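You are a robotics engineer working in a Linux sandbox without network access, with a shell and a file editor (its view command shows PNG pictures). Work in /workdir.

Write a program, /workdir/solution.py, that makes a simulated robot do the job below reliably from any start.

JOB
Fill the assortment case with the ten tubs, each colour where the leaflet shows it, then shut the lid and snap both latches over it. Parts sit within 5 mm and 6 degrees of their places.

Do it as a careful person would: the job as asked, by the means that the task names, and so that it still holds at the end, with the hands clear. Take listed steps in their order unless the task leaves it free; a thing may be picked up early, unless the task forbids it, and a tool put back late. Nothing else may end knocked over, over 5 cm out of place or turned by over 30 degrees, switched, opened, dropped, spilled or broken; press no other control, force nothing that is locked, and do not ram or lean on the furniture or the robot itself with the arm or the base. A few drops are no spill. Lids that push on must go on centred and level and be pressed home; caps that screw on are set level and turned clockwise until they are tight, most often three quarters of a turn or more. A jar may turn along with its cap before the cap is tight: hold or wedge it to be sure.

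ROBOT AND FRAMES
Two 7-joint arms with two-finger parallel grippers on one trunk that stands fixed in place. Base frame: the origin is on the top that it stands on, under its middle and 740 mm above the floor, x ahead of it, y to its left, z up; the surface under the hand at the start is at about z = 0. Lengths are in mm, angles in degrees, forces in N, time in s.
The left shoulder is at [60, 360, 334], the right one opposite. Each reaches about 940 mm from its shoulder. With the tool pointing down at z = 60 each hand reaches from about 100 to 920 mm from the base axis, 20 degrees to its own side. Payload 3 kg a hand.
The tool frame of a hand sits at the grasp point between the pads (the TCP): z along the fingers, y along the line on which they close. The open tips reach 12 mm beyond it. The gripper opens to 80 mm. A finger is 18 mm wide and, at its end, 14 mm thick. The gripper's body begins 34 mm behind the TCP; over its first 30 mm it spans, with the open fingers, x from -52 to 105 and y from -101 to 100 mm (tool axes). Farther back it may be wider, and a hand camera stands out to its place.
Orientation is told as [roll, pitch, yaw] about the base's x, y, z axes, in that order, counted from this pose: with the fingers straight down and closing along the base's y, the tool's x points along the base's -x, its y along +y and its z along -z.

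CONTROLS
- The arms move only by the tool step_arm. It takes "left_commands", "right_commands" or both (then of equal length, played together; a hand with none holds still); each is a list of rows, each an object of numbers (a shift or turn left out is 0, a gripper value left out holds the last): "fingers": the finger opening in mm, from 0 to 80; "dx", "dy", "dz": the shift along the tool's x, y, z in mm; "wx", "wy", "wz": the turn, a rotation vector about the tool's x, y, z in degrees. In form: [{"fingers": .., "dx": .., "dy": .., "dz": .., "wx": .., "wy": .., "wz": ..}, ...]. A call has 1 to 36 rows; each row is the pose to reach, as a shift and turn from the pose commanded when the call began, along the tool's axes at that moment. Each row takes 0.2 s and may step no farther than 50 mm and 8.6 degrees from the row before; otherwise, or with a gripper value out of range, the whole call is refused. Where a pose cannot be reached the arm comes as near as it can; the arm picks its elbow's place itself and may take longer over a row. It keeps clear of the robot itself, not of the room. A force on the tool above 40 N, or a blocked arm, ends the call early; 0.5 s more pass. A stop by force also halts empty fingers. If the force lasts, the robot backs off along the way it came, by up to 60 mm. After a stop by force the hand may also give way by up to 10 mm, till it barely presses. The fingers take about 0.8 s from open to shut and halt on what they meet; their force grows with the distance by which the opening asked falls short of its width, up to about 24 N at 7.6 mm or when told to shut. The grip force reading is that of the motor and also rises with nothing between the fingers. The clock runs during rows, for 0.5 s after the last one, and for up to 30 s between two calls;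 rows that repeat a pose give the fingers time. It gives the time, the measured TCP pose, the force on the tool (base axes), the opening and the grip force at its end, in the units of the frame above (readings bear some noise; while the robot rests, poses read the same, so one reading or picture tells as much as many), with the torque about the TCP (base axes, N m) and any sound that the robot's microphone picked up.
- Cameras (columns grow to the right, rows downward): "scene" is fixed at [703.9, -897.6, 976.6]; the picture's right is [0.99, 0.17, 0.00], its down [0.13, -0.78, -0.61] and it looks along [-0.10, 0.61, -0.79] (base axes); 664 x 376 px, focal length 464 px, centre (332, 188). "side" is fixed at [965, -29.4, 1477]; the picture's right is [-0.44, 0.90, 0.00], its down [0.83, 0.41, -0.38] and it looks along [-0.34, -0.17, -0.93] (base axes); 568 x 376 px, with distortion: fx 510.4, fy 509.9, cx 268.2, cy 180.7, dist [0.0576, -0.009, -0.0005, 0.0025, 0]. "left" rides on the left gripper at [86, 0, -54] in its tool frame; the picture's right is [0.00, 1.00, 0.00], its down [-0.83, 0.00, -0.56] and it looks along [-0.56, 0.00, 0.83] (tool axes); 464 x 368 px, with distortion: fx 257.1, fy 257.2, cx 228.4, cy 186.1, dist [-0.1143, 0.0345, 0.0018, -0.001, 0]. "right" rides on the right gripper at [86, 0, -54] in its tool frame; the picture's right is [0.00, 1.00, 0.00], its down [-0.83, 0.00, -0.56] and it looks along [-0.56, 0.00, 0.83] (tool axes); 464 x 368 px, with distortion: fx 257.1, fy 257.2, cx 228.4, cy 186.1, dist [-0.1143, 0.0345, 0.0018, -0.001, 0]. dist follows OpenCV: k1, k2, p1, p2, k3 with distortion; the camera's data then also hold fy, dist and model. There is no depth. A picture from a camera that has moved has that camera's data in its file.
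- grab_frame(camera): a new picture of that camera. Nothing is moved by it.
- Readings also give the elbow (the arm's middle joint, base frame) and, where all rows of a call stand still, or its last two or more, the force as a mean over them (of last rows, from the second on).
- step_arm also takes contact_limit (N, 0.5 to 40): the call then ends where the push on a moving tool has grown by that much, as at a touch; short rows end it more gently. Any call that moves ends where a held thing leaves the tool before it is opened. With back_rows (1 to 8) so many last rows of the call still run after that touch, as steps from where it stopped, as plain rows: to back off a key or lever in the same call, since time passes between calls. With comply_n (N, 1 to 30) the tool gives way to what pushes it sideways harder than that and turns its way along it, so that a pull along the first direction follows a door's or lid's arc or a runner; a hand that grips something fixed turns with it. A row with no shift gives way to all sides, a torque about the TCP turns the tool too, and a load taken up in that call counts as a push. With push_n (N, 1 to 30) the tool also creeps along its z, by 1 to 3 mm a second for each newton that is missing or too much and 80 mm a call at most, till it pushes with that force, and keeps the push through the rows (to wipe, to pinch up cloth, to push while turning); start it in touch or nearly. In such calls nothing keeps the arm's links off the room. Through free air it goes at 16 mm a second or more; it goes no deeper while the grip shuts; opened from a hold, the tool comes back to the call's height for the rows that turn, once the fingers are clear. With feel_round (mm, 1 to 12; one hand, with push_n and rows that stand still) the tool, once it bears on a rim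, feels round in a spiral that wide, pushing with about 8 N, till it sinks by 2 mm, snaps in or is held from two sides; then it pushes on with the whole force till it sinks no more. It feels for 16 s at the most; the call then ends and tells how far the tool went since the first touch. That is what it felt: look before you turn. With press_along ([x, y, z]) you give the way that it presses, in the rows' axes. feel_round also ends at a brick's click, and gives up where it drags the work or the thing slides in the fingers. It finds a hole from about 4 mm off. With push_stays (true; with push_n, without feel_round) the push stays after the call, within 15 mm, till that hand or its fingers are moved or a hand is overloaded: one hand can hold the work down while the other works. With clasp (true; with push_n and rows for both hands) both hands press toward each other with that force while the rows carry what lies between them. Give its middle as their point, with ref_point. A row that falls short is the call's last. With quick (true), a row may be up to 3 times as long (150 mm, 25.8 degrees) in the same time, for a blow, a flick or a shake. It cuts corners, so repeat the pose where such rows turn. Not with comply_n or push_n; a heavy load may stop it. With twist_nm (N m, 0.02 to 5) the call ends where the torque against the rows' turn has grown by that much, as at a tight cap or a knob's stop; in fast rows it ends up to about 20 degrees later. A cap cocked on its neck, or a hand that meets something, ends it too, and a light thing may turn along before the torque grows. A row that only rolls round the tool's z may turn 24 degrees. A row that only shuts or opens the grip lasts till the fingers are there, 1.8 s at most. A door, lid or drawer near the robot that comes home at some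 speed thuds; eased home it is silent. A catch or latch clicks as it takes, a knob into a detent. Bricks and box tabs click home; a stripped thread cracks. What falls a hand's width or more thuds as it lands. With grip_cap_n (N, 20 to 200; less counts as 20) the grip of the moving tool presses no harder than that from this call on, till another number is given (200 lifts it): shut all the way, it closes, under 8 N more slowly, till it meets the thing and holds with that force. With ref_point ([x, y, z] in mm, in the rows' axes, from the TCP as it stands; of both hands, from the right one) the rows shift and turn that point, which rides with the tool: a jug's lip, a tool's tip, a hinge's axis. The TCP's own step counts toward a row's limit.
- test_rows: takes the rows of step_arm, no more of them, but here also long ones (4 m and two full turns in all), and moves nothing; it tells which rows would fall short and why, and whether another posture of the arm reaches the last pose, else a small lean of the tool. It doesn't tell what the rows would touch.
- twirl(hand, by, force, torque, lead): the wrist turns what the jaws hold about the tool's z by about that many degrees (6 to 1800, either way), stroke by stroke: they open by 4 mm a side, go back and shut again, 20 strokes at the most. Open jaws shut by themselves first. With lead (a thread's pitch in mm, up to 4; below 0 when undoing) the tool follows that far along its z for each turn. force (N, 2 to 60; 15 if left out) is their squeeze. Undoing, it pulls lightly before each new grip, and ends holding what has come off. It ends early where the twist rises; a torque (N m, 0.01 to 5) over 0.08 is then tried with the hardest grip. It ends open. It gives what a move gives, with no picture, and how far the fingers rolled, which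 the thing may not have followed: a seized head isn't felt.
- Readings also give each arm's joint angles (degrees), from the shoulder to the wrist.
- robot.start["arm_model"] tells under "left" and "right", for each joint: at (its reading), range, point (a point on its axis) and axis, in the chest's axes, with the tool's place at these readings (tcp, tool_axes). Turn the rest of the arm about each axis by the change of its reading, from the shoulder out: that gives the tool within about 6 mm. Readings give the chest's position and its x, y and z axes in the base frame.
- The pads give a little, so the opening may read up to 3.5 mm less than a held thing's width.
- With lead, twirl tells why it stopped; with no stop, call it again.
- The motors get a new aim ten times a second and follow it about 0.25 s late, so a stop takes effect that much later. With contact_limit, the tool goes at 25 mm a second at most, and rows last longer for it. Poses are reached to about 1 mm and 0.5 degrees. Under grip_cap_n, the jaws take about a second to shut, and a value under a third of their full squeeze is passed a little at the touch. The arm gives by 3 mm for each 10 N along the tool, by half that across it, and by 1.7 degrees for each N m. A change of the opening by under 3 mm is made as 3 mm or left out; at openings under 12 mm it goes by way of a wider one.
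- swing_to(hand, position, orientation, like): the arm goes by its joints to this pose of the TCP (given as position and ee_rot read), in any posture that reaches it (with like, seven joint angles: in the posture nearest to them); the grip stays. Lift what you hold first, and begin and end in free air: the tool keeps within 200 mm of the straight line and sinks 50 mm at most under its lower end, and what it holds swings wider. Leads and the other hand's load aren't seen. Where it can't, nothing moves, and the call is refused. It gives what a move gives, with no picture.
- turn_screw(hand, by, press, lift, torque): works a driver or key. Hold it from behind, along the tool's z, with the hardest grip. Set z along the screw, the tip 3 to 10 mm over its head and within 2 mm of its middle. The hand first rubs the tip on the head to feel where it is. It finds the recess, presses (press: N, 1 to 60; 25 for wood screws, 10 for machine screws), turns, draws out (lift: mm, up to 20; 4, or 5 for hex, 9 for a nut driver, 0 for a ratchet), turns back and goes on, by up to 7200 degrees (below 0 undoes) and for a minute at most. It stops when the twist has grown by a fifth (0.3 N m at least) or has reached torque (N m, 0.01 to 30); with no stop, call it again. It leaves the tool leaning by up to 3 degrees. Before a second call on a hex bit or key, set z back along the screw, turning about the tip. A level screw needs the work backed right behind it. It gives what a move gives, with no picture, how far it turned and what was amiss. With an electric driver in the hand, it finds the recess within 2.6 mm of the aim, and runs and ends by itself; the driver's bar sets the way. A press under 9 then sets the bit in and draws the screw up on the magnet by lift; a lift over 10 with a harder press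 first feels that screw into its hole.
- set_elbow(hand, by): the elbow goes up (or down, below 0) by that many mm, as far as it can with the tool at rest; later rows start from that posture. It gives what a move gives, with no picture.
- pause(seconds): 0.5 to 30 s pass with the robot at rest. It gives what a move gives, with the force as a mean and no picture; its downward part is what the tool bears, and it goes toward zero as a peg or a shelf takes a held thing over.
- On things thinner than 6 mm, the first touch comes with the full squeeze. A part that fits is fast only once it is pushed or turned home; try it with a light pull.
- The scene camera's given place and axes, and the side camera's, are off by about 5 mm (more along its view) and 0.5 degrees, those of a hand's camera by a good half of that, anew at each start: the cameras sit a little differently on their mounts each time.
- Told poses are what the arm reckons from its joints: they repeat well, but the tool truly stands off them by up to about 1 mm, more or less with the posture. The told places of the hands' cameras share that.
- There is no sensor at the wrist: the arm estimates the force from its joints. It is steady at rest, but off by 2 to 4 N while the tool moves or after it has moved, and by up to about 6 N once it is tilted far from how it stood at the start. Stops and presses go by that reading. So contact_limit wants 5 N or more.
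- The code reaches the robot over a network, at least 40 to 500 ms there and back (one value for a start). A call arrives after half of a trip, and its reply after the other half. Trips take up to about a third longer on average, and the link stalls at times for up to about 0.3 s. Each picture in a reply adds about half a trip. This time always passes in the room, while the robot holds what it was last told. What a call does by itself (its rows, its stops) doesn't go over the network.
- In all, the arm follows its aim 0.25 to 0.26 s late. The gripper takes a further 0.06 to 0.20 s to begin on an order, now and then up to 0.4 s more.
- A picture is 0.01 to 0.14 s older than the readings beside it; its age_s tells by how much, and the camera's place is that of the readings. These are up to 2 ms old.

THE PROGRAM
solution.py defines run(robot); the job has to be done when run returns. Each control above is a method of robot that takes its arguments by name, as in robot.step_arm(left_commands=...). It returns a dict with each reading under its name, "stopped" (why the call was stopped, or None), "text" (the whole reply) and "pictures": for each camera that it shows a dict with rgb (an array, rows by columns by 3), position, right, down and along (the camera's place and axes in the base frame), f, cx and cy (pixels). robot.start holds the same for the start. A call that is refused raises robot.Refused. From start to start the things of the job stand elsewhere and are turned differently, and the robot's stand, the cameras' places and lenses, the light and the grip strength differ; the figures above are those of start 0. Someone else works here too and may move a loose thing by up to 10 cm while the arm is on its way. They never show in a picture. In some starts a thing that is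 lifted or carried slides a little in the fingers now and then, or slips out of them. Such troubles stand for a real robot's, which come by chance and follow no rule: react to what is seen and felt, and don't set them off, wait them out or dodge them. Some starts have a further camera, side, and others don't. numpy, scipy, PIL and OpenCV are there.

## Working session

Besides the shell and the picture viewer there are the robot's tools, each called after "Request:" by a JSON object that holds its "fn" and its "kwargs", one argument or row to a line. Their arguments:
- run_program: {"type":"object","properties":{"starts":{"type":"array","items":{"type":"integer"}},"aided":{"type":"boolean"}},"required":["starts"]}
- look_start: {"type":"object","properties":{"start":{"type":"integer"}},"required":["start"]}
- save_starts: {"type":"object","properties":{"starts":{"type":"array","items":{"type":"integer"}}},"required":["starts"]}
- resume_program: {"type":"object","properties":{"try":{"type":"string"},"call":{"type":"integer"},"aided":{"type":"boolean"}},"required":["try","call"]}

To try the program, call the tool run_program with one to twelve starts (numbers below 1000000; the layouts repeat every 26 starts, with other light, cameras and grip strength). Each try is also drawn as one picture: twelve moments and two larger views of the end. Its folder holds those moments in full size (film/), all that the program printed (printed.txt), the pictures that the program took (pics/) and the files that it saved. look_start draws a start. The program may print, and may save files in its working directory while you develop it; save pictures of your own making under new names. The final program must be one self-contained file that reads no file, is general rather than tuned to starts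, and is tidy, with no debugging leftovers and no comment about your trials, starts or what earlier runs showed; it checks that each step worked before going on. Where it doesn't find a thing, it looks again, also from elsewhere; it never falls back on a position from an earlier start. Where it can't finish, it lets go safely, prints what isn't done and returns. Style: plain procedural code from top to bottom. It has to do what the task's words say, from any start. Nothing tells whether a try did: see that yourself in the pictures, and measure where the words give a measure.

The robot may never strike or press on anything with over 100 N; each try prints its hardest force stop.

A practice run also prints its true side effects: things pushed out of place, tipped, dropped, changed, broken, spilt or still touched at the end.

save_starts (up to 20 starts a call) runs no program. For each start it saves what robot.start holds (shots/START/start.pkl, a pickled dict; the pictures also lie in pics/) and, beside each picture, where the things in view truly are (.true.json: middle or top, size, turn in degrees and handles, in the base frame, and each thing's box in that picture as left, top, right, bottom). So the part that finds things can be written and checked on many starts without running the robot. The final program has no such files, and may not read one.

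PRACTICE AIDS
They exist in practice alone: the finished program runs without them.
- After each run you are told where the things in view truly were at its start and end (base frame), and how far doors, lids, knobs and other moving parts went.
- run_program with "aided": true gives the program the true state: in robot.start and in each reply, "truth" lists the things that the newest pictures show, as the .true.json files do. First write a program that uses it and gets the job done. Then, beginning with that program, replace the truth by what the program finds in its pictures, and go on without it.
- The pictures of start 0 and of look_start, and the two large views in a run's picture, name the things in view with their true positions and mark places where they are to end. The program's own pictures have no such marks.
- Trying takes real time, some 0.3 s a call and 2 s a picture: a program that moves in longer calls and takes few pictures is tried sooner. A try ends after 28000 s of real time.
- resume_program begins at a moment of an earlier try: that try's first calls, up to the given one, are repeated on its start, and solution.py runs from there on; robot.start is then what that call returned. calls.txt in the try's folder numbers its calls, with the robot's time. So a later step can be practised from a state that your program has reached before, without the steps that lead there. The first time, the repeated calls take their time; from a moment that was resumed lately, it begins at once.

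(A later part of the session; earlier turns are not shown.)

```bash
cd /workdir && cp final3.py solution.py; cat src/a_head.py src/b_shapes.py; grep -n "  # " src/[c-y]_*.py
```

```text
"""Fills the assortment case as its leaflet shows, shuts the lid and snaps both latches.

Poses are 4x4 matrices in the base frame (mm, degrees). A solid is an array of its eight corners.
"""
import itertools

import cv2
import numpy as np
from scipy.ndimage import gaussian_filter, gaussian_filter1d, maximum_filter, minimum_filter
from scipy.spatial.transform import Rotation

HANDS = ("right", "left")
SIDE = dict(right=1, left=-1)  # the arms mirror each other
UP = np.array([0.0, 0.0, 1.0])
S = {}  # what the program knows at present


# ---------------------------------------------------------------- geometry

CORNERS = np.array([[-1, -1], [1, -1], [1, 1], [-1, 1]])
FACES = np.array([(0, 3, 2, 1), (4, 5, 6, 7), (0, 1, 5, 4), (1, 2, 6, 5), (2, 3, 7, 6), (3, 0, 4, 7)])
FACE_LEFT_OF = {(face[i - 1], face[i]): n for n, face in enumerate(FACES) for i in range(4)}
EDGES = np.array([(a, b, n, FACE_LEFT_OF[b, a]) for (a, b), n in FACE_LEFT_OF.items() if a < b])
NO_FACE = 6


def frame(place=(0, 0, 0), turn=(0, 0, 0)):
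    """A pose from a place and a rotation vector."""
    pose = np.eye(4)
    pose[:3, :3] = cv2.Rodrigues(np.radians(np.array(turn, float)))[0]
    pose[:3, 3] = place
    return pose


def apply(pose, points):
    return np.asarray(points, float) @ pose[:3, :3].T + pose[:3, 3]


def inverse(pose):
    return np.linalg.inv(pose)


def turn_of(pose):
    return np.degrees(Rotation.from_matrix(pose[:3, :3]).as_rotvec())


def heading(pose):
    return np.degrees(np.arctan2(pose[1, 0], pose[0, 0]))


def shifted(pose, by):
    return frame(by) @ pose


def raised(pose, height):
    return shifted(pose, UP * max(height - pose[2, 3], 0))


def apart(first, second):
    """The distance and the angle between two poses."""
    return np.linalg.norm(first[:3, 3] - second[:3, 3]), np.linalg.norm(turn_of(inverse(first) @ second))


def tool_pose(place, yaw, pitch=0):
    """The tool pointing down, turned by yaw, then leant about the line on which its fingers close."""
    return frame(place, (0, 0, yaw)) @ frame(turn=(0, 180 + pitch, 0))


def lean_and_yaw(pose):
    """Splits a tool pose into its lean from straight down (a rotation vector) and its yaw."""
    axis = np.cross(-UP, pose[:3, 2])
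    size = np.linalg.norm(axis)
    lean = axis / max(size, 1e-9) * np.degrees(np.arctan2(size, -pose[2, 2]))
    return lean, heading(frame(turn=-lean) @ pose) + 180


def wrap(angle):
    return (angle + 180) % 360 - 180


def ramp(value, zero, one):
    return np.clip((value - zero) / (one - zero), 0, 1)


def rectangle(xs, ys, z):
    return np.array([(xs[0], ys[0], z), (xs[1], ys[0], z), (xs[1], ys[1], z), (xs[0], ys[1], z)], float)


def block(xs, ys, zs):
    return np.vstack([rectangle(xs, ys, z) for z in zs])


def face_normals(solids):
    corners = solids[..., FACES, :]
    normals = np.cross(corners[..., 2, :] - corners[..., 0, :], corners[..., 3, :] - corners[..., 1, :])
    return normals / np.linalg.norm(normals, axis=-1, keepdims=True)


def gap(solids, others, far=30):
    """The least distance between two groups of solids, by separating axes, up to far; negative where they overlap."""
    solids, others = np.reshape(solids, (-1, 8, 3)), np.reshape(others, (-1, 8, 3))
    rough = np.maximum(solids.min(1)[:, None] - others.max(1), others.min(1) - solids.max(1)[:, None]).max(-1)
    mine, theirs = np.nonzero(rough < far)
    if not len(mine):
        return far
    first, second = solids[mine], others[theirs]
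    sides = [solid[:, [1, 3, 4]] - solid[:, :1] for solid in (first, second)]
    across = np.cross(sides[0][:, :, None], sides[1][:, None]).reshape(-1, 9, 3) + 1e-6
    across /= np.linalg.norm(across, axis=-1, keepdims=True)
    axes = np.concatenate([face_normals(first), face_normals(second), across], 1).transpose(0, 2, 1)
    first, second = first @ axes, second @ axes
    return min(far, np.maximum(first.min(1) - second.max(1), second.min(1) - first.max(1)).max(1).min())


# ---------------------------------------------------------------- the shapes of things

def outline(corners, edges):
    """What the pictures are matched with: corners, edges (two corners and the faces on either side) and faces."""
    normals = face_normals(corners[:8])
    return dict(corners=corners, edges=np.array(edges), normals=normals, levels=(corners[FACES[:, 0]] * normals).sum(1))


def tub_shape(half):
    """A tub's frame lies in its middle, with y along its 55 mm side. It has a lip and a window on top."""
    body = np.vstack([rectangle((2.6 - half, half - 2.6), (-24.3, 24.3), -22), rectangle((-half, half), (-27.5, 27.5), 22)])
    window = rectangle((8 - half, half - 8), (-17.5, 17.5), 22)
    under_lip = rectangle((1 - half, half - 1), (-26.5, 26.5), 20)
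    window_edges = [(8 + (i + 1) % 4, 8 + i, 1, NO_FACE) for i in range(4)]
    top_edges = [(4 + i, 4 + (i + 1) % 4, 1, NO_FACE) for i in range(4)]
    body_edges = [(a, b + 8 * (b == a + 4), left, right) for a, b, left, right in EDGES]
    corners = np.vstack([body, window, under_lip])
    return dict(outline(corners, body_edges + window_edges), solid=body, top=outline(corners, top_edges + window_edges))


COLOURS = ("orange", "white", "red", "yellow", "blue", "green")
BIG = ("orange", "white")
TUB = {colour: tub_shape(40.5 if colour in BIG else 20) for colour in COLOURS}
RESTS = [frame(turn=turn) for turn in ((0, 0, 0), (0, 87, 0), (86, 0, 0), (180, 0, 0))]

# The case's frame lies on the table under its middle, with y toward the hinge.
FLOOR, RIM, LID_TOP = 6.0, 50.5, 55.5
HINGE, LID_OPEN, LID_REACH = np.array([0, 61.5, 53]), 108, 133
LATCH_X, LATCH_Y, LATCH_Z, LATCH_OPEN, LATCH_REACH = (-75, 75), -62.5, 27, 65, 31
CASE = outline(block((-126, 126), (-59.3, 59.3), (0, RIM)), EDGES)
CASE_FRONT = outline(CASE["corners"], EDGES[(CASE["corners"][EDGES[:, :2], 1] < 0).any(1)])
SHUT_CASE = outline(np.vstack([CASE["corners"][:4], rectangle((-126.3, 126.3), (-60.6, 59.3), LID_TOP)]), EDGES)
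WALLS = [block(xs, ys, (0, RIM)) for xs, ys in (((-126, 126), (-59.3, -56.3)), ((-126, 126), (56.3, 59.3)),
                                                ((-126, -123), (-59.3, 59.3)), ((123, 126), (-59.3, 59.3)))]

# The leaflet's frame lies in the middle of its lower edge; the sheet leans back from there.
SHEET = frame((0, 0, 5), (62, 0, 0))
LEAFLET = outline(apply(SHEET, block((-210, 210), (0, 297), (-2, 0))), EDGES[(EDGES[:, :2] % 4 < 2).any(1)])
PLAN_MIDDLE, PLAN_CELL, POCKET = np.array([100.5, 47]), np.array([20.2, 28]), np.array([41, 56])

TABLE_TOP = block((-500, 1500), (-1500, 1500), (-50, 12))
HAND = [block((-20, 20), (-101, 101), (-70, -34)), block((-24, 24), (-101, 101), (-120, -70)),
        block((-53, -29), (-17, 17), (-82, -41)), block((68, 105), (-21, 21), (-82, -46)),
        block((20, 70), (-6, 6), (-96, -64)), block((-43, 43), (-43, 43), (-290, -98)),
        block((-25, 25), (-97, 97), (-158, -110))]
TIPS = rectangle((-9, 9), (-14, 14), 12)  # of the shut fingers
ELBOW = [block((-52, 52), (-98, 98), (-120, 52))]
FOREARM = [block((-55, 55), (-55, 55), (-384, 48)), block((-48, 48), (55, 125), (-200, 42))]
CAMERA_AT, CAMERA_ALONG = np.array([86, 0, -54]), np.array([-0.563, 0, 0.8265])


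def lid_solids(angle):
    hinge = frame(HINGE, (-angle, 0, 0))
    return apply(hinge, [block((-127, 127), (-122, 0), (-3, 3)), block((-31, 31), (-LID_REACH - 1, -120), (-3, 3))])


def latch_solid(x, angle):
    return apply(frame((x, LATCH_Y, LATCH_Z), (angle, 0, 0)), block((-18, 18), (-1.5, 10.5), (0, LATCH_REACH + 0.5)))


def finger_solids(width):
    y = width / 2
    finger = [block((-9, 9), (y, y + 14), (-5, 12)),
              np.vstack([rectangle((-14, 14), (y, y + 30), -34), rectangle((-9, 9), (y, y + 14), -5)])]
    return [*finger, *(np.array(finger) * [-1, -1, 1])]


def tub_solid(tub):
    return apply(tub["pose"], TUB[tub["colour"]]["solid"])


def held_solid(pose):
    """The held tub with the tool at this pose."""
    return apply(pose @ inverse(S["held"]["grip"]), TUB[S["held"]["colour"]]["solid"])


def case_solids():
    parts = [*WALLS, *lid_solids(S["lid"]), *(latch_solid(x, angle) for x, angle in S["latches"].items())]
    return list(apply(S["case"], parts))


def seat_pose(slot):
    return S["case"] @ frame((*slot["place"], FLOOR + 22))


def things(leave_out=None):
    """All that is known to stand on the table, and the room well beyond its right end, which the arms keep out of."""
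    solids = [tub_solid(tub) for tub in S["tubs"] if tub is not leave_out]
    if S["table_end"] is not None:
        solids.append(block((-500, 1500), (-1800, S["table_end"] - 115), (0, 900)))
    if S["case"] is not None:
        solids += case_solids()
        solids += [apply(seat_pose(slot), TUB[slot["colour"]]["solid"]) for slot in S["slots"] if slot["filled"]]
    if S["leaflet"] is not None:
        solids.append(apply(S["leaflet"], LEAFLET["corners"]))
    return solids
src/c_motion.py:5:STRAIGHT_WRIST = 5  # with less bend than this the wrist flips over
src/c_motion.py:70:    least_bend = min(35 + margin, angles[3] - 1)  # of the elbow
src/c_motion.py:142:    for row in rows:  # a turn has to count on past half a circle
src/d_vision.py:6:OVERSHOOT = (1 + 0.35 * ramp(np.arange(256), 245, 254)).astype(np.float32)  # a clipped channel is brighter than it shows
src/d_vision.py:8:KNUCKLES = np.array(list(itertools.product([10], (-58, -55, -52, 52, 55, 58), (-16, -19, -22))))  # of the open fingers
src/e_find.py:119:        if len(views) > bool(level):  # one view can't tell a tub on top from a seated one
src/f_plan.py:9:RELEASES = ((0, 0, range(2, 27, 2)), (2.5, 0, range(12, 27, 2)), (28, 2.3, range(4, 11, 2)))  # lean, shift back, drops
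src/f_plan.py:10:PINCH = 74  # the opening of the fingers at a latch
src/h_job.py:111:    toward += S["case"][:3, 1] * np.sign(slot["place"][1])  # a foot most often hangs on the middle divider
```

```bash
cd /workdir && cat src/e_find.py src/f_plan.py
```

```text
# ---------------------------------------------------------------- finding things in pictures

TABLE = ((200, 800), (-850, 450))
FLAT = (20, 20, 0.01, 0.01, 0.01, 10)
LOOSE = (5, 5, 5, 8, 8, 8)
SLIDE = np.array([1, 1, 0, 0, 0, 0.6])
TUMBLE = np.array([1, 1, 0.7, 1.3, 1.3, 2])
SLIPS = 1.5 * np.array(list(itertools.product(range(-8, 9), [0], range(-6, 9), [0], range(-16, 17, 2), [0])))
SHOVES = 2.5 * np.array(list(itertools.product(range(-9, 10), range(-9, 10), [0], [0], [0], range(-8, 9, 2))))


def grid_over(area, step, height):
    x, y = np.meshgrid(np.arange(*area[0], step), np.arange(*area[1], step))
    return np.stack([x, y, np.full(x.shape, height)], -1).astype(float)


def area_round(pose, radius):
    return [(value - radius, value + radius) for value in pose[:2, 3]]


def mean_over_views(pics, images, points, doubt=0.0):
    """The mean of the images at these points, over the pictures that show them."""
    total, count = np.zeros(points.shape[:-1]), doubt + 1e-6
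    for pic, image in zip(pics, images):
        pixels = project(pic, points)
        seen = sample(pic["clear"], pixels)
        total, count = total + seen * sample(image, pixels), count + seen
    return total / count


def showing(pics, place, most=4):
    """The nearest pictures that show a place."""
    around = place + np.c_[CORNERS * 15, np.zeros(4)]
    pics = [pic for pic in pics if sample(pic["clear"], project(pic, around)).mean() > 0.7]
    return sorted(pics, key=lambda pic: np.linalg.norm(camera(pic)[:3, 3] - place))[:most]


def flat_seeds(places, yaws):
    seeds = np.tile([frame(turn=(0, 0, yaw)) for yaw in yaws], (len(places), 1, 1))
    seeds[:, :3, 3] = np.repeat(places, len(yaws), 0)
    return seeds


def find_case(pics, area):
    """The open case's pose, or None. The yellow latches tell its front from its back."""
    images = [likeness(pic, "solid") for pic in pics]
    places = grid_over(area, 14, 0).reshape(-1, 3)
    places = places[mean_over_views(pics, [cv2.blur(image, (41, 41)) for image in images], places + 25 * UP, 0.2) > 0.6]
    if not len(places):
        return None
    best, found = 0.45, None
    for rough in climb(CASE, flat_seeds(places, range(0, 180, 12)), pics, "solid", images, (12, 10, 6), SLIDE, (40, 15, 6)):
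        for turned in (rough, rough @ frame(turn=(0, 0, 180))):
            pose = climb(CASE_FRONT, turned[None], pics, "solid", images, (8, 4, 2), SLIDE, (1, 1, 1))[0]
            latches = apply(pose, [(x + dx, -78, 42) for x in LATCH_X for dx in (-10, 0, 10)])
            yellow = mean_over_views(pics, [likeness(pic, "yellow") for pic in pics], latches).mean()
            merit = quality(CASE_FRONT, pose, pics, "solid") * (0.5 + yellow)
            if merit > best:
                best, found = merit, pose
    return found


def case_thing(pose, pics):
    """The case as refine takes it, in pictures without what hides its edges."""
    parts = [latch_solid(x, angle) for x, angle in S["latches"].items()] + list(lid_solids(S["lid"])[not S["lid"]:])
    hidden_by = [*apply(pose, parts), *(tub_solid(tub) for tub in S["tubs"])]
    shape, colour = (CASE_FRONT, "black") if S["lid"] else (SHUT_CASE, "solid")
    return shape, colour, pose, FLAT, [masked(pic, hidden_by) for pic in pics]


def match_tub(colour, pics, images, place):
    """Tries a tub upright, on each side and upside down near a place. Gives the best fit's quality and pose."""
    shape, fits = TUB[colour], []
    for n, rest in enumerate(RESTS):
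        seeds = flat_seeds([place], range(0, 360, 15 if n in (1, 2) else 30)) @ rest
        pose = climb(shape, seeds, pics, colour, images, (6, 4, 3, 2), TUMBLE, (8, 4, 3, 1))[0]
        pose = refine([(shape, colour, pose, LOOSE, pics)], (3, 2, 2))[0][0]
        score = sum(fitness(shape, pose[None], pic, colour, image, 2)[0] for pic, image in zip(pics, images))
        lowest = np.sort(apply(pose, shape["solid"])[:, 2])
        if -8 < lowest[0] < 65:
            unsteady = ramp(lowest[2] - lowest[0], 5, 15) + (pose[2, 2] < -0.5)
            fits.append((score * (1 - 0.05 * unsteady), quality(shape, pose, pics, colour), pose))
            if n == 0 and fits[0][1] > 0.8 and pose[2, 2] > 0.8:
                break
    return max(fits, key=lambda fit: fit[0])[1:] if fits else (0, None)


def colour_images(colour, pics, level):
    """Where the pictures show a colour that nothing known at that level accounts for."""
    known = [tub_solid(tub) for tub in S["tubs"] if tub["colour"] == colour]
    if not level:
        known += [apply(seat_pose(slot), TUB[colour]["solid"]) for slot in S["slots"] if slot["filled"] and slot["colour"] == colour]
    if colour == "yellow":
        known += case_solids()[-2:]
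    if S["leaflet"] is not None:
        known.append(apply(S["leaflet"], LEAFLET["corners"]))
    return [blanked(likeness(pic, colour), pic, known, grow=1) for pic in pics]


def find_tub(colour, pics, area, level=0):
    """The best-fitting tub of that colour in an area that isn't known yet, at about that level: its quality and its pose."""
    places = grid_over(area, 4, level + (48 if colour == "white" else 32)).reshape(-1, 3)
    blobs = []
    for pic, image in zip(pics, colour_images(colour, pics, level)):
        rims = cv2.findContours((image > 0.5).astype(np.uint8), cv2.RETR_EXTERNAL, cv2.CHAIN_APPROX_SIMPLE)[0]
        cv2.drawContours(image, rims, -1, 1, -1)
        scale = pic["focal"][0] / camera(pic)[2, 3]
        blobs.append(cv2.GaussianBlur(image, (0, 0), 16 * scale) - cv2.GaussianBlur(image, (0, 0), 45 * scale))
    votes = mean_over_views(pics, blobs, places, 0.3)
    best, found = 0, None
    for _ in range(6):
        if votes.max() < 0.12 or best > 0.75:
            break
        place = places[votes.argmax()] * [1, 1, 0] + (level + 28) * UP
        votes[np.linalg.norm((places - place)[:, :2], axis=1) < 35] = 0
        views = showing(pics, place)
        if len(views) > bool(level):  # one view can't tell a tub on top from a seated one
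            merit, pose = match_tub(colour, views, colour_images(colour, views, level), place)
            if merit > best and pose[2, 3] > level:
                best, found = merit, pose
    return best, found


def missing_colours():
    """A colour for each empty pocket for which no tub is known."""
    wanted = [slot["colour"] for slot in S["slots"] if not slot["filled"]]
    for tub in S["tubs"] + [S["held"]] * bool(S["held"]):
        if tub["colour"] in wanted:
            wanted.remove(tub["colour"])
    return wanted


def find_missing(pics, area, close=False):
    """Looks for the missing tubs in an area, and on top of those that are seated."""
    for colour in missing_colours():
        merit, pose = find_tub(colour, pics, area)
        if any(slot["filled"] for slot in S["slots"]):
            top_merit, top_pose = find_tub(colour, pics, area_round(S["case"], 130), RIM - FLOOR)
            if top_merit > max(merit, 0.75):
                merit, pose = top_merit, top_pose
        if merit > 0.5:
            S["tubs"].append(dict(colour=colour, pose=pose, sure=close or pose[2, 2] > 0.95))


def unhidden(pic, place, solids):
    """The picture without those of these solids that stand between the camera and a place."""
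    far = 0.85 * apply(inverse(camera(pic)), place)
    sight = apply(camera(pic), np.vstack([rectangle((-1, 1), (-1, 1), 0), rectangle((-20, 20), (-20, 20), 0) + far]))
    return masked(pic, [solid for solid in solids if gap(sight, solid) < 0])


def find_near(pic, colour, expected, moves, about, spread):
    """A tub's pose where it is expected or after one of some moves in the axes of about, and how clearly it shows."""
    shape, poses = TUB[colour], np.tile(np.eye(4), (len(moves), 1, 1))

    def merit(poses):
        total, seen, _ = contrast(shape, poses, pic, colour, likeness(pic, colour), 4)
        return sharpness(shape, poses, pic) + 0.3 * (total - 0.3 * seen)

    poses[:, :3, :3], poses[:, :3, 3] = Rotation.from_rotvec(moves[:, 3:], degrees=True).as_matrix(), moves[:, :3]
    poses = about @ poses @ inverse(about) @ expected
    likely = poses[np.argsort(np.linalg.norm(moves * np.repeat((1, 0.5), 3), axis=1) - merit(poses))[:3]]
    fits = np.array([refine([(shape, None, pose, spread, [pic])], (4, 2, 2))[0][0] for pose in (expected, *likely)])
    merits = merit(fits) + [20, 0, 0, 0]
    return fits[merits.argmax()], merits.max()


def find_held(pic, colour, grip):
    """The pose of the held tub, which may have slid or turned between the pads, and how clearly it shows."""
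    across = abs(grip[:3, 1])
    return find_near(pic, colour, pic["tool"] @ inverse(grip), SLIPS, pic["tool"], np.r_[1.5 - 0.7 * across, 0.7 + 1.3 * across])


def find_again(pic, tub):
    """The pose of a known tub, which may have been shoved a little, or None if the picture doesn't show it there."""
    pose, merit = find_near(pic, tub["colour"], tub["pose"], SHOVES, frame(tub["pose"][:3, 3]), (1, 1, 0.6, 1.5, 1.5, 2))
    return pose if merit / 500 + quality(TUB[tub["colour"]], pose, [pic], tub["colour"]) > 0.64 else None


def find_leaflet(pics):
    """The leaflet's pose and its plan: each tub's colour and place in the case. None if it can't be read."""
    images = [likeness(pic, "solid") for pic in pics]
    seeds = flat_seeds(grid_over(((150, 550), (-450, 450)), 30, 0).reshape(-1, 3), range(30, 151, 6))
    for rough in climb(LEAFLET, seeds, pics, "solid", images, (18, 14, 8, 4), SLIDE * [1, 1, 1, 1, 1, 0.4], (60, 20, 8, 4)):
        pose = refine([(LEAFLET, "solid", rough, FLAT, pics)], (6, 3, 2))[0][0]
        for pic in pics:
            slots = read_plan(pic, pose)
            if slots:
                return pose, slots
    return None


def read_plan(pic, leaflet):
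    """Reads the twelve cells of the leaflet's view from above. None unless they make two cells of each colour."""
    hues = dict(red=0, orange=22, yellow=47, green=135, blue=218)
    patch = np.c_[np.array(list(itertools.product((-4, 0, 4), (-6, 0, 6)))), np.zeros(9)]
    cells = np.array([(column - 2.5, row) for row in (0.5, -0.5) for column in range(6)])
    places = np.c_[PLAN_MIDDLE + np.vstack([cells, [(-4, 0), (4, 0)]]) * PLAN_CELL, np.zeros(14)]
    pixels = project(pic, apply(leaflet @ SHEET, places[:, None] + patch))
    if sample(pic["clear"], pixels).min() < 1:
        return None
    seen = np.median(sample(pic["light"], pixels), 1)
    seen = cv2.cvtColor((seen[None, :12] / (seen[12:].mean(0) + 1e-6)).clip(0) ** (1 / 2.2), cv2.COLOR_RGB2HSV)[0]
    names = np.array(["white" if strength < 0.25 else min(hues, key=lambda name: abs(wrap(hue - hues[name])))
                      for hue, strength, _ in seen])
    slots = []
    for colour in COLOURS:
        places = cells[names == colour] * POCKET
        if len(places) != 2 or colour in BIG and np.linalg.norm(places[0] - places[1]) > POCKET[0] + 1:
            return None
        places = [places.mean(0)] if colour in BIG else places
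        slots += [dict(colour=colour, place=place, filled=False, checks=0) for place in places]
    return slots


def find_table_end(pics):
    """The y at which the table ends on the right."""
    places = grid_over(((300, 650), (-1100, -400)), 10, 0)
    wood = np.median(mean_over_views(pics, [likeness(pic, "wood") for pic in pics], places), 1)
    return places[np.argmax(wood > 0.5), 0, 1]


def find_spots(pics):
    """Places on the table or a board to set a tub down at, each with a measure of how uneven it looks."""
    pics = [masked(pic, [*case_solids(), *(tub_solid(tub) for tub in S["tubs"])]) for pic in pics]
    places = grid_over(((250, 750), (S["table_end"] + 100, 400)), 10, 5)
    seen = np.any([sample(pic["clear"], project(pic, places)) > 0.99 for pic in pics], 0)
    near = gaussian_filter(seen * 1.0, 2)
    wood, shade = (gaussian_filter(seen * mean_over_views(pics, images, places), 2) / (near + 1e-6)
                   for images in ([likeness(pic, "wood") for pic in pics], [np.log(pic["light"][..., 0] + 0.05) for pic in pics]))
    sound = minimum_filter(wood * (near > 0.02), 9) > 0.8
    uneven = maximum_filter(shade, 5) - minimum_filter(shade, 5)
    return [(rough, place * [1, 1, 0]) for rough, place, good in
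            zip(uneven[::3, ::3].ravel(), places[::3, ::3].reshape(-1, 3), sound[::3, ::3].ravel()) if good]


# ---------------------------------------------------------------- planning; a cost of inf means that it can't be done

HOVER = 100
PITCHES = (0, 10, -10, 20, -20, 30, -30, 38, -38, 46, -46, 52, -52)
DEPTH_COSTS = {5: 0, 10: 2, -1: 4, -4: 25}
OFFSET_COSTS = {0: 0, 10: 4, -10: 4, 16: 16, -16: 16}
RELEASES = ((0, 0, range(2, 27, 2)), (2.5, 0, range(12, 27, 2)), (28, 2.3, range(4, 11, 2)))  # lean, shift back, drops
PINCH = 74  # the opening of the fingers at a latch


def reach(hand, place):
    return np.linalg.norm(place[:2] - S["shoulder"][hand][:2])


def nearer_hand(place):
    return min(HANDS, key=lambda hand: reach(hand, place))


def alike(pose, other):
    return abs(pose - other)[:3, :3].max() < 0.3 and abs(pose - other).max() < 20


def reach_cost(hand, pose):
    angles = posture(hand, pose)
    if angles is None or any(name == hand and alike(pose, other) for name, other in S["barred"]):
        return np.inf
    return 0.1 * max(reach(hand, pose[:3, 3]) - 700, 0) + 0.1 * max(abs(angles[6] + 45) - 110, 0) + 0.15 * abs(angles[2])


def grips(tub):
    """Ways to hold a tub, the plainest first: cost, the tool's pose in the tub's frame, and the width between the pads."""
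    half, up, found = TUB[tub["colour"]]["solid"].max(0), tub["pose"][2, :3], []
    for face, across, flip in itertools.product(range(3), range(3), (1, -1)):
        if face == across or abs(up[face]) < 0.5 or half[across] > 30:
            continue
        square, y, z = np.eye(4), flip * np.eye(3)[across], -np.sign(up[face]) * np.eye(3)[face]
        square[:3, :3] = np.transpose([np.cross(y, z), y, z])
        for pitch, depth, offset in itertools.product(PITCHES, DEPTH_COSTS, OFFSET_COSTS):
            grip = square @ frame((offset, 0, depth - half[face]), (0, pitch, 0))
            pose = tub["pose"] @ grip
            lean = np.degrees(np.arccos(np.clip(-pose[2, 2], -1, 1)))
            misses = sum(alike(pose, missed) for missed in S["missed"])
            if lean < 54:
                cost = 0.1 * abs(pitch) + 0.1 * lean + OFFSET_COSTS[offset] + DEPTH_COSTS[depth] + 10 * misses
                found.append((cost, grip, 2 * half[across]))
    return sorted(found, key=lambda entry: entry[0])


def way_in(tub, grip, width, others):
    """The best straight way to a grip and back: cost, the shift out to where the hand hovers, the fingers' opening."""
    pose, body, best = tub["pose"] @ grip, tub_solid(tub), (np.inf, None, None)
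    if gap(apply(pose, finger_solids(width)), others) < 0:
        return best
    for cost, way in enumerate((-pose[:3, 2], UP)):
        shifts = [way * part * HOVER for part in (0, 0.15, 0.35, 0.65, 1)] + [way * HOVER + UP * rise for rise in (40, 90)]
        for spare in (16, 9):
            hand = hand_solids(pose, width + spare)
            room = gap([hand + shift for shift in shifts], [TABLE_TOP, body, *others])
            total = 2 * cost + 2.5 * max(7.5 - room, 0)
            if room > 2 and total < best[0] and gap([body + shift for shift in shifts], others) > min(gap(body, others), 4) - 2:
                best = total, way * HOVER, width + spare
        if best[0] < 2:
            break
    return best


def best_release(hand, start, colour, grip, width, slot):
    """Where to let a tub go so that it drops into its pocket: cost, and the tool's poses over the case and at the release.

    The tub may lean toward the latches, about its front edge, to keep the hand clear of the lid.
    """
    around, best = things(), (np.inf, None)
    for flip, (roll, shift, rises) in itertools.product((0, 180), RELEASES):
        cost, poses = np.inf, None
        for rise in reversed(rises):
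            edge = frame((slot["place"][0], slot["place"][1] - 24.3 + shift, FLOOR + rise), (roll, 0, 0))
            pose = S["case"] @ edge @ frame((0, 24.3, 22), (0, 0, flip))
            room = gap([hand_solids(shifted(pose @ grip, UP * height), width, width + 16) for height in (0, 20, 50)], around)
            if room < 1.5 or gap(apply(pose, TUB[colour]["solid"]), around) < -0.6:
                break
            if (total := 0.2 * rise + 0.7 * roll + 3 * max(3.5 - room, 0)) < cost:
                cost, poses = total, [shifted(pose @ grip, UP * (RIM + 18 - FLOOR - rise)), pose @ grip]
        if cost < best[0]:
            cost += reach_cost(hand, poses[1]) + 0.03 * apart(start, poses[1])[1]
            best = min(best, (cost, poses), key=lambda entry: entry[0])
    return best


def gates(hand, start, hover):
    """Stations on a low way round the case to its front, so that a tub that slips out falls only a little, on the table."""
    (x, y, height), (goal_x, _, goal_height) = apply(inverse(S["case"]), [start[:3, 3], hover[:3, 3]])
    corner, gate = start.copy(), hover.copy()
    corner[:3, 3] = apply(S["case"], (np.copysign(185, x), -105, max(height, goal_height)))
    gate[:3, 3] = apply(S["case"], (goal_x, -105, goal_height))
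    return [pose for pose in ([corner, gate] if y > -70 else [gate])
            if reach_cost(hand, pose) < 15 and gap(hand_solids(pose, 80), things()) > 20]


def turns_left(colour, pose):
    """How many quarter turns stand a tub up from the side on which it would come to rest."""
    axis = abs(pose[2, :3]).argmax()
    if axis == 2:
        return 0 if pose[2, 2] > 0 else 2
    return 2 if axis == 1 and colour in BIG else 1


def best_pitch(colour, grip):
    """How to lean the tool to set a tub down most nearly upright: cost, pitch, and the tool's height as the tub touches."""
    found = [(np.inf, 0, 0)]
    for pitch in range(-52, 53, 4):
        hand = tool_pose((0, 0, 0), 0, pitch)
        pose = hand @ inverse(grip)
        tilt = np.degrees(np.arccos(min(abs(pose[2, :3]).max(), 1)))
        if tilt < 24:
            height = -apply(pose, TUB[colour]["solid"])[:, 2].min()
            if hand_solids(hand, 70)[..., 2].min() + height > 14:
                found.append((60 * turns_left(colour, pose) + 0.5 * tilt + 0.1 * abs(pitch), pitch, height))
    return min(found)


def best_spot(hand, colour, grip, for_both):
    """The tool's pose as a tub touches the table at an even, open place in easy reach, if need be of both hands; or None."""
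    cost, pitch, height = best_pitch(colour, grip)
    around, rated = things(), []
    for rough, place in S["spots"] if cost < np.inf else ():
        room = gap(block((-35, 35), (-35, 35), (0, 200)) + place, around, 70)
        stretch = max(abs(reach(taker, place) - 560) for taker in (HANDS if for_both else [hand]))
        if room > 10 and reach(hand, place) < 780 and reach(nearer_hand(place), place) > 340:
            rated.append((100 * rough - 0.6 * room + 0.3 * max(stretch - 100, 0) + 0.03 * apart(tool(hand), frame(place))[0], place))
    for _, place in sorted(rated, key=lambda entry: entry[0])[:12]:
        outward = np.degrees(np.arctan2(*(place - S["shoulder"][hand])[1::-1]))
        for yaw in sorted(outward + np.arange(0, 360, 45), key=lambda yaw: abs(wrap(yaw - lean_and_yaw(tool(hand))[1]))):
            pose = tool_pose(place + UP * height, yaw, pitch)
            if gap([hand_solids(shifted(pose, UP * rise), 80) for rise in (0, 60, 120)], around) > 10 and reach_cost(hand, pose) < 12:
                return pose
    return None


def plan_move(tub, slot):
    """The best way to take a tub to its pocket, or without a slot to a better place on the table. None if there is none."""
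    best, others = dict(cost=np.inf), things(tub)
    for cost, grip, width in grips(tub):
        if cost >= best["cost"]:
            break
        if not slot:
            cost += best_pitch(tub["colour"], grip)[0]
        if cost >= best["cost"] or slot and grip[2, 3] < 11.5:
            continue
        tight, back, spread = way_in(tub, grip, width, others)
        for hand in HANDS if cost + tight < best["cost"] else ():
            pose = tub["pose"] @ grip
            total = cost + tight + 2 * (hand != S["hand"]) + reach_cost(hand, pose)
            extra, release = 0, []
            if slot and total < best["cost"]:
                extra, release = best_release(hand, pose, tub["colour"], grip, width, slot)
            if total + extra < best["cost"] and posture(hand, shifted(pose, back)) is not None:
                best = dict(cost=total + extra, tub=tub, slot=slot, hand=hand, grip=grip, width=width, back=back,
                            spread=spread, release=release)
    return best if best["cost"] < np.inf else None


def in_case(tub):
    return (abs(apply(inverse(S["case"]), tub["pose"][:3, 3])[:2]) < (123, 56)).all()


def upper_face(tub):
    """A level frame on a tub's upper face, with x along that side which runs most nearly along the case; and half that side."""
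    pose, half = tub["pose"], TUB[tub["colour"]]["solid"].max(0)
    up, along = abs(pose[2, :3]).argmax(), S["case"][:3, 0] @ pose[:3, :3]
    side = max({0, 1, 2} - {up}, key=lambda axis: abs(along[axis]))
    x, y, _ = pose[:3, side] * np.sign(along[side])
    return frame(pose[:3, 3] + pose[:3, up] * half[up] * np.sign(pose[2, up]), (0, 0, np.degrees(np.arctan2(y, x)))), half[side]


def slide_along(tub, way):
    """How both fingertips, pressed on a tub, slide its upper face through stations (x, y, heading in the case), or None."""
    (top, half), around, body = upper_face(tub), things(tub), tub_solid(tub)
    stations = [top, *(S["case"] @ frame((x, y, top[2, 3]), (0, 0, turn)) for x, y, turn in way)]
    for pitch, yaw in itertools.product((0, 12, -12, 25, -25, 36, -36), (90, -90)):
        touch = tool_pose((0, 0, 0), yaw, pitch)
        edge = min(apply(touch, TIPS * [1, 0, 1]), key=lambda point: point[2]) * [0, bool(pitch), 1]
        goals = [station @ shifted(touch, -edge) for station in stations]
        poses = [goals[0], *(pose for leg in itertools.pairwise(goals) for pose in glide(*leg, 3, 3))]
        if gap([apply(pose @ inverse(poses[0]), body) for pose in poses], around) < min(gap(body, around), 0) - 2:
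            return None
        for hand in HANDS if gap([apply(pose, HAND) for pose in poses], around) > 4 else ():
            if max(reach_cost(hand, pose) for pose in goals) < np.inf:
                return dict(tub=tub, hand=hand, slide=poses, spread=2 * half - 38)
    return None


def plan_slide(tub, slot):
    """How to slide a tub that can't be gripped in the case: upright into its pocket, else to where it can be gripped."""
    top = inverse(S["case"]) @ upper_face(tub)[0]
    (x, y, z), turn = top[:3, 3], heading(top)
    if slot and tub["pose"][2, 2] > 0.9 and S["detours"].count(tub["colour"]) < 4:
        goal_x, goal_y = slot["place"]
        if plan := slide_along(tub, [(x, 0.6 * y, turn), (goal_x, 0.6 * goal_y, 0), (goal_x, goal_y, 0)]):
            return plan
    around, rated = things(tub), []
    for shift, (goal_y, goal_turn) in itertools.product((0, 9, -9, 18, -18, 30, -30, 50, -50), ((y, turn), (-5, 0), (-5, 48), (-5, -48))):
        moved = dict(tub, pose=S["case"] @ frame((x + shift, goal_y, z), (0, 0, goal_turn)) @ inverse(S["case"] @ top) @ tub["pose"])
        if gap(tub_solid(moved), around) > min(gap(tub_solid(tub), around), 0) - 1:
            cost = min((cost + way_in(moved, grip, width, around)[0] for cost, grip, width in grips(moved) if cost < 11), default=np.inf)
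            effort = 0.1 * np.linalg.norm((shift, goal_y - y, goal_turn - turn))
            rated.append((cost + effort, [(x + shift, goal_y, turn), (x + shift, goal_y, goal_turn)]))
    return next(filter(None, (slide_along(tub, way) for cost, way in sorted(rated) if cost < np.inf)), None)


def open_pairs():
    """The empty pockets that may be filled now, each with its tub, the front row first.

    A big tub at the back goes in before all others, as it needs the pockets before it empty.
    """
    empty, pairs = [slot for slot in S["slots"] if not slot["filled"]], []
    for colour in COLOURS:
        slots, tubs = ([entry for entry in entries if entry["colour"] == colour] for entries in (empty, S["tubs"]))
        pairs += min((list(zip(order, tubs)) for order in itertools.permutations(slots)), key=lambda chosen: sum(
            apart(seat_pose(slot), tub["pose"])[0] ** 2 for slot, tub in chosen))
    first = [slot["place"][0] for slot in empty if slot["colour"] in BIG and slot["place"][1] > 0]
    pairs.sort(key=lambda pair: (pair[0]["place"][0] not in first, pair[0]["place"][1]))
    return [(slot, tub) for slot, tub in pairs if slot["place"][1] > 0 or all(abs(slot["place"][0] - x) > 55 for x in first)]


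def lid_arc(flip, first_roll, last_roll):
    """Poses and openings by which the fingers, astride the lid's tab, tip the lid over and let it down gently."""
    poses, widths = [], []
    for angle in np.interp(np.arange(52), (0, 5, 11, 17, 23, 51), (LID_OPEN, 80, 40, 15, 7, -4)):
        width = np.interp(angle, (15, 60), (48, 22))
        tab = apply(frame(HINGE, (-angle, 0, 0)), (0, -LID_REACH, 0))
        offset = 0, np.interp(angle, (85, LID_OPEN), (width / 2, 0)), np.interp(angle, (0, 70), (2, -2))
        roll = np.interp(angle, (0, 70, LID_OPEN), (last_roll, max(10, first_roll), first_roll))
        poses.append(S["case"] @ frame(tab, (roll, 0, 0)) @ tool_pose(offset, flip))
        widths.append(width)
    return poses, widths


def plan_lid():
    """The hand that shuts the lid, with its poses and openings, or None."""
    best, found = np.inf, None
    for hand, flip, first_roll, last_roll in itertools.product(HANDS, (0, 180), (-10, 5, 20), (40, 30)):
        poses, widths = lid_arc(flip, first_roll, last_roll)
        cost = 0.3 * first_roll - 0.6 * last_roll + max(reach_cost(hand, pose) for pose in poses[:34:11])
        if cost < best and gap([apply(pose, HAND) for pose in poses[:8]], things()) > 8:
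            best, found = cost, (hand, poses, widths)
    return found


def latch_arc(x, flip, pitch, slant):
    """Poses by which one finger raises a latch up to its snap while the other comes down over the lid."""
    turn, poses = tool_pose((0, 0, 0), flip, pitch), []
    corner = min(apply(turn, TIPS * [1, 0, 1]), key=lambda point: point[2]) * [bool(pitch), 0, 1]
    for angle, ahead in [(LATCH_OPEN, 8), *((angle, 0) for angle in np.linspace(LATCH_OPEN, 9, 10))]:
        end = apply(frame((x, LATCH_Y - 1.5 - ahead - 0.12 * abs(slant), LATCH_Z), (angle, 0, 0)), LATCH_REACH * UP)
        overlap, clearance = np.interp(angle, (9, 30), (4.6, 8)), np.interp(angle, (9, 30), (1, 4))
        roll = np.degrees(np.arcsin((LID_TOP + clearance + overlap - end[2]) / PINCH))
        pad = S["case"] @ frame(end, (0, 0, slant)) @ frame(turn=(roll, 0, 0))
        poses.append(pad @ shifted(turn, (0, PINCH / 2, -overlap) - corner))
    return poses


def plan_latch(x):
    """The hand that snaps a latch, with its poses, or None."""
    best, found = np.inf, None
    for slant, pitch, hand, flip in itertools.product((0, 24, -24), (0, 15, -15, 28, -28), HANDS, (0, 180)):
        poses, cost = latch_arc(x, flip, pitch, slant), abs(slant) + abs(pitch) + 2 * (hand != S["hand"])
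        if cost < best and (room := gap([apply(pose, HAND) for pose in poses], things(), 12)) > 3:
            cost += 5 * (12 - room) + max(reach_cost(hand, pose) for pose in poses[::5])
            if cost < best:
                best, found = cost, (hand, poses)
    return found
```

```bash
cd /workdir && sed -i 's/# a foot most often hangs on the middle divider/# and away from the middle divider/' src/h_job.py && cat src/[a-y]_*.py > solution.py && diff solution.py final3.py; cp solution.py final4.py; python3 chk.py
```

```text
1477c1477
<     toward += S["case"][:3, 1] * np.sign(slot["place"][1])  # and away from the middle divider
---
>     toward += S["case"][:3, 1] * np.sign(slot["place"][1])  # a foot most often hangs on the middle divider
unused ['run']
1752 lines, longest 138
['    print(f"Not done: {undone}." if undone else "Done: ten tubs seated, the lid shut and both latches snapped.")']
```

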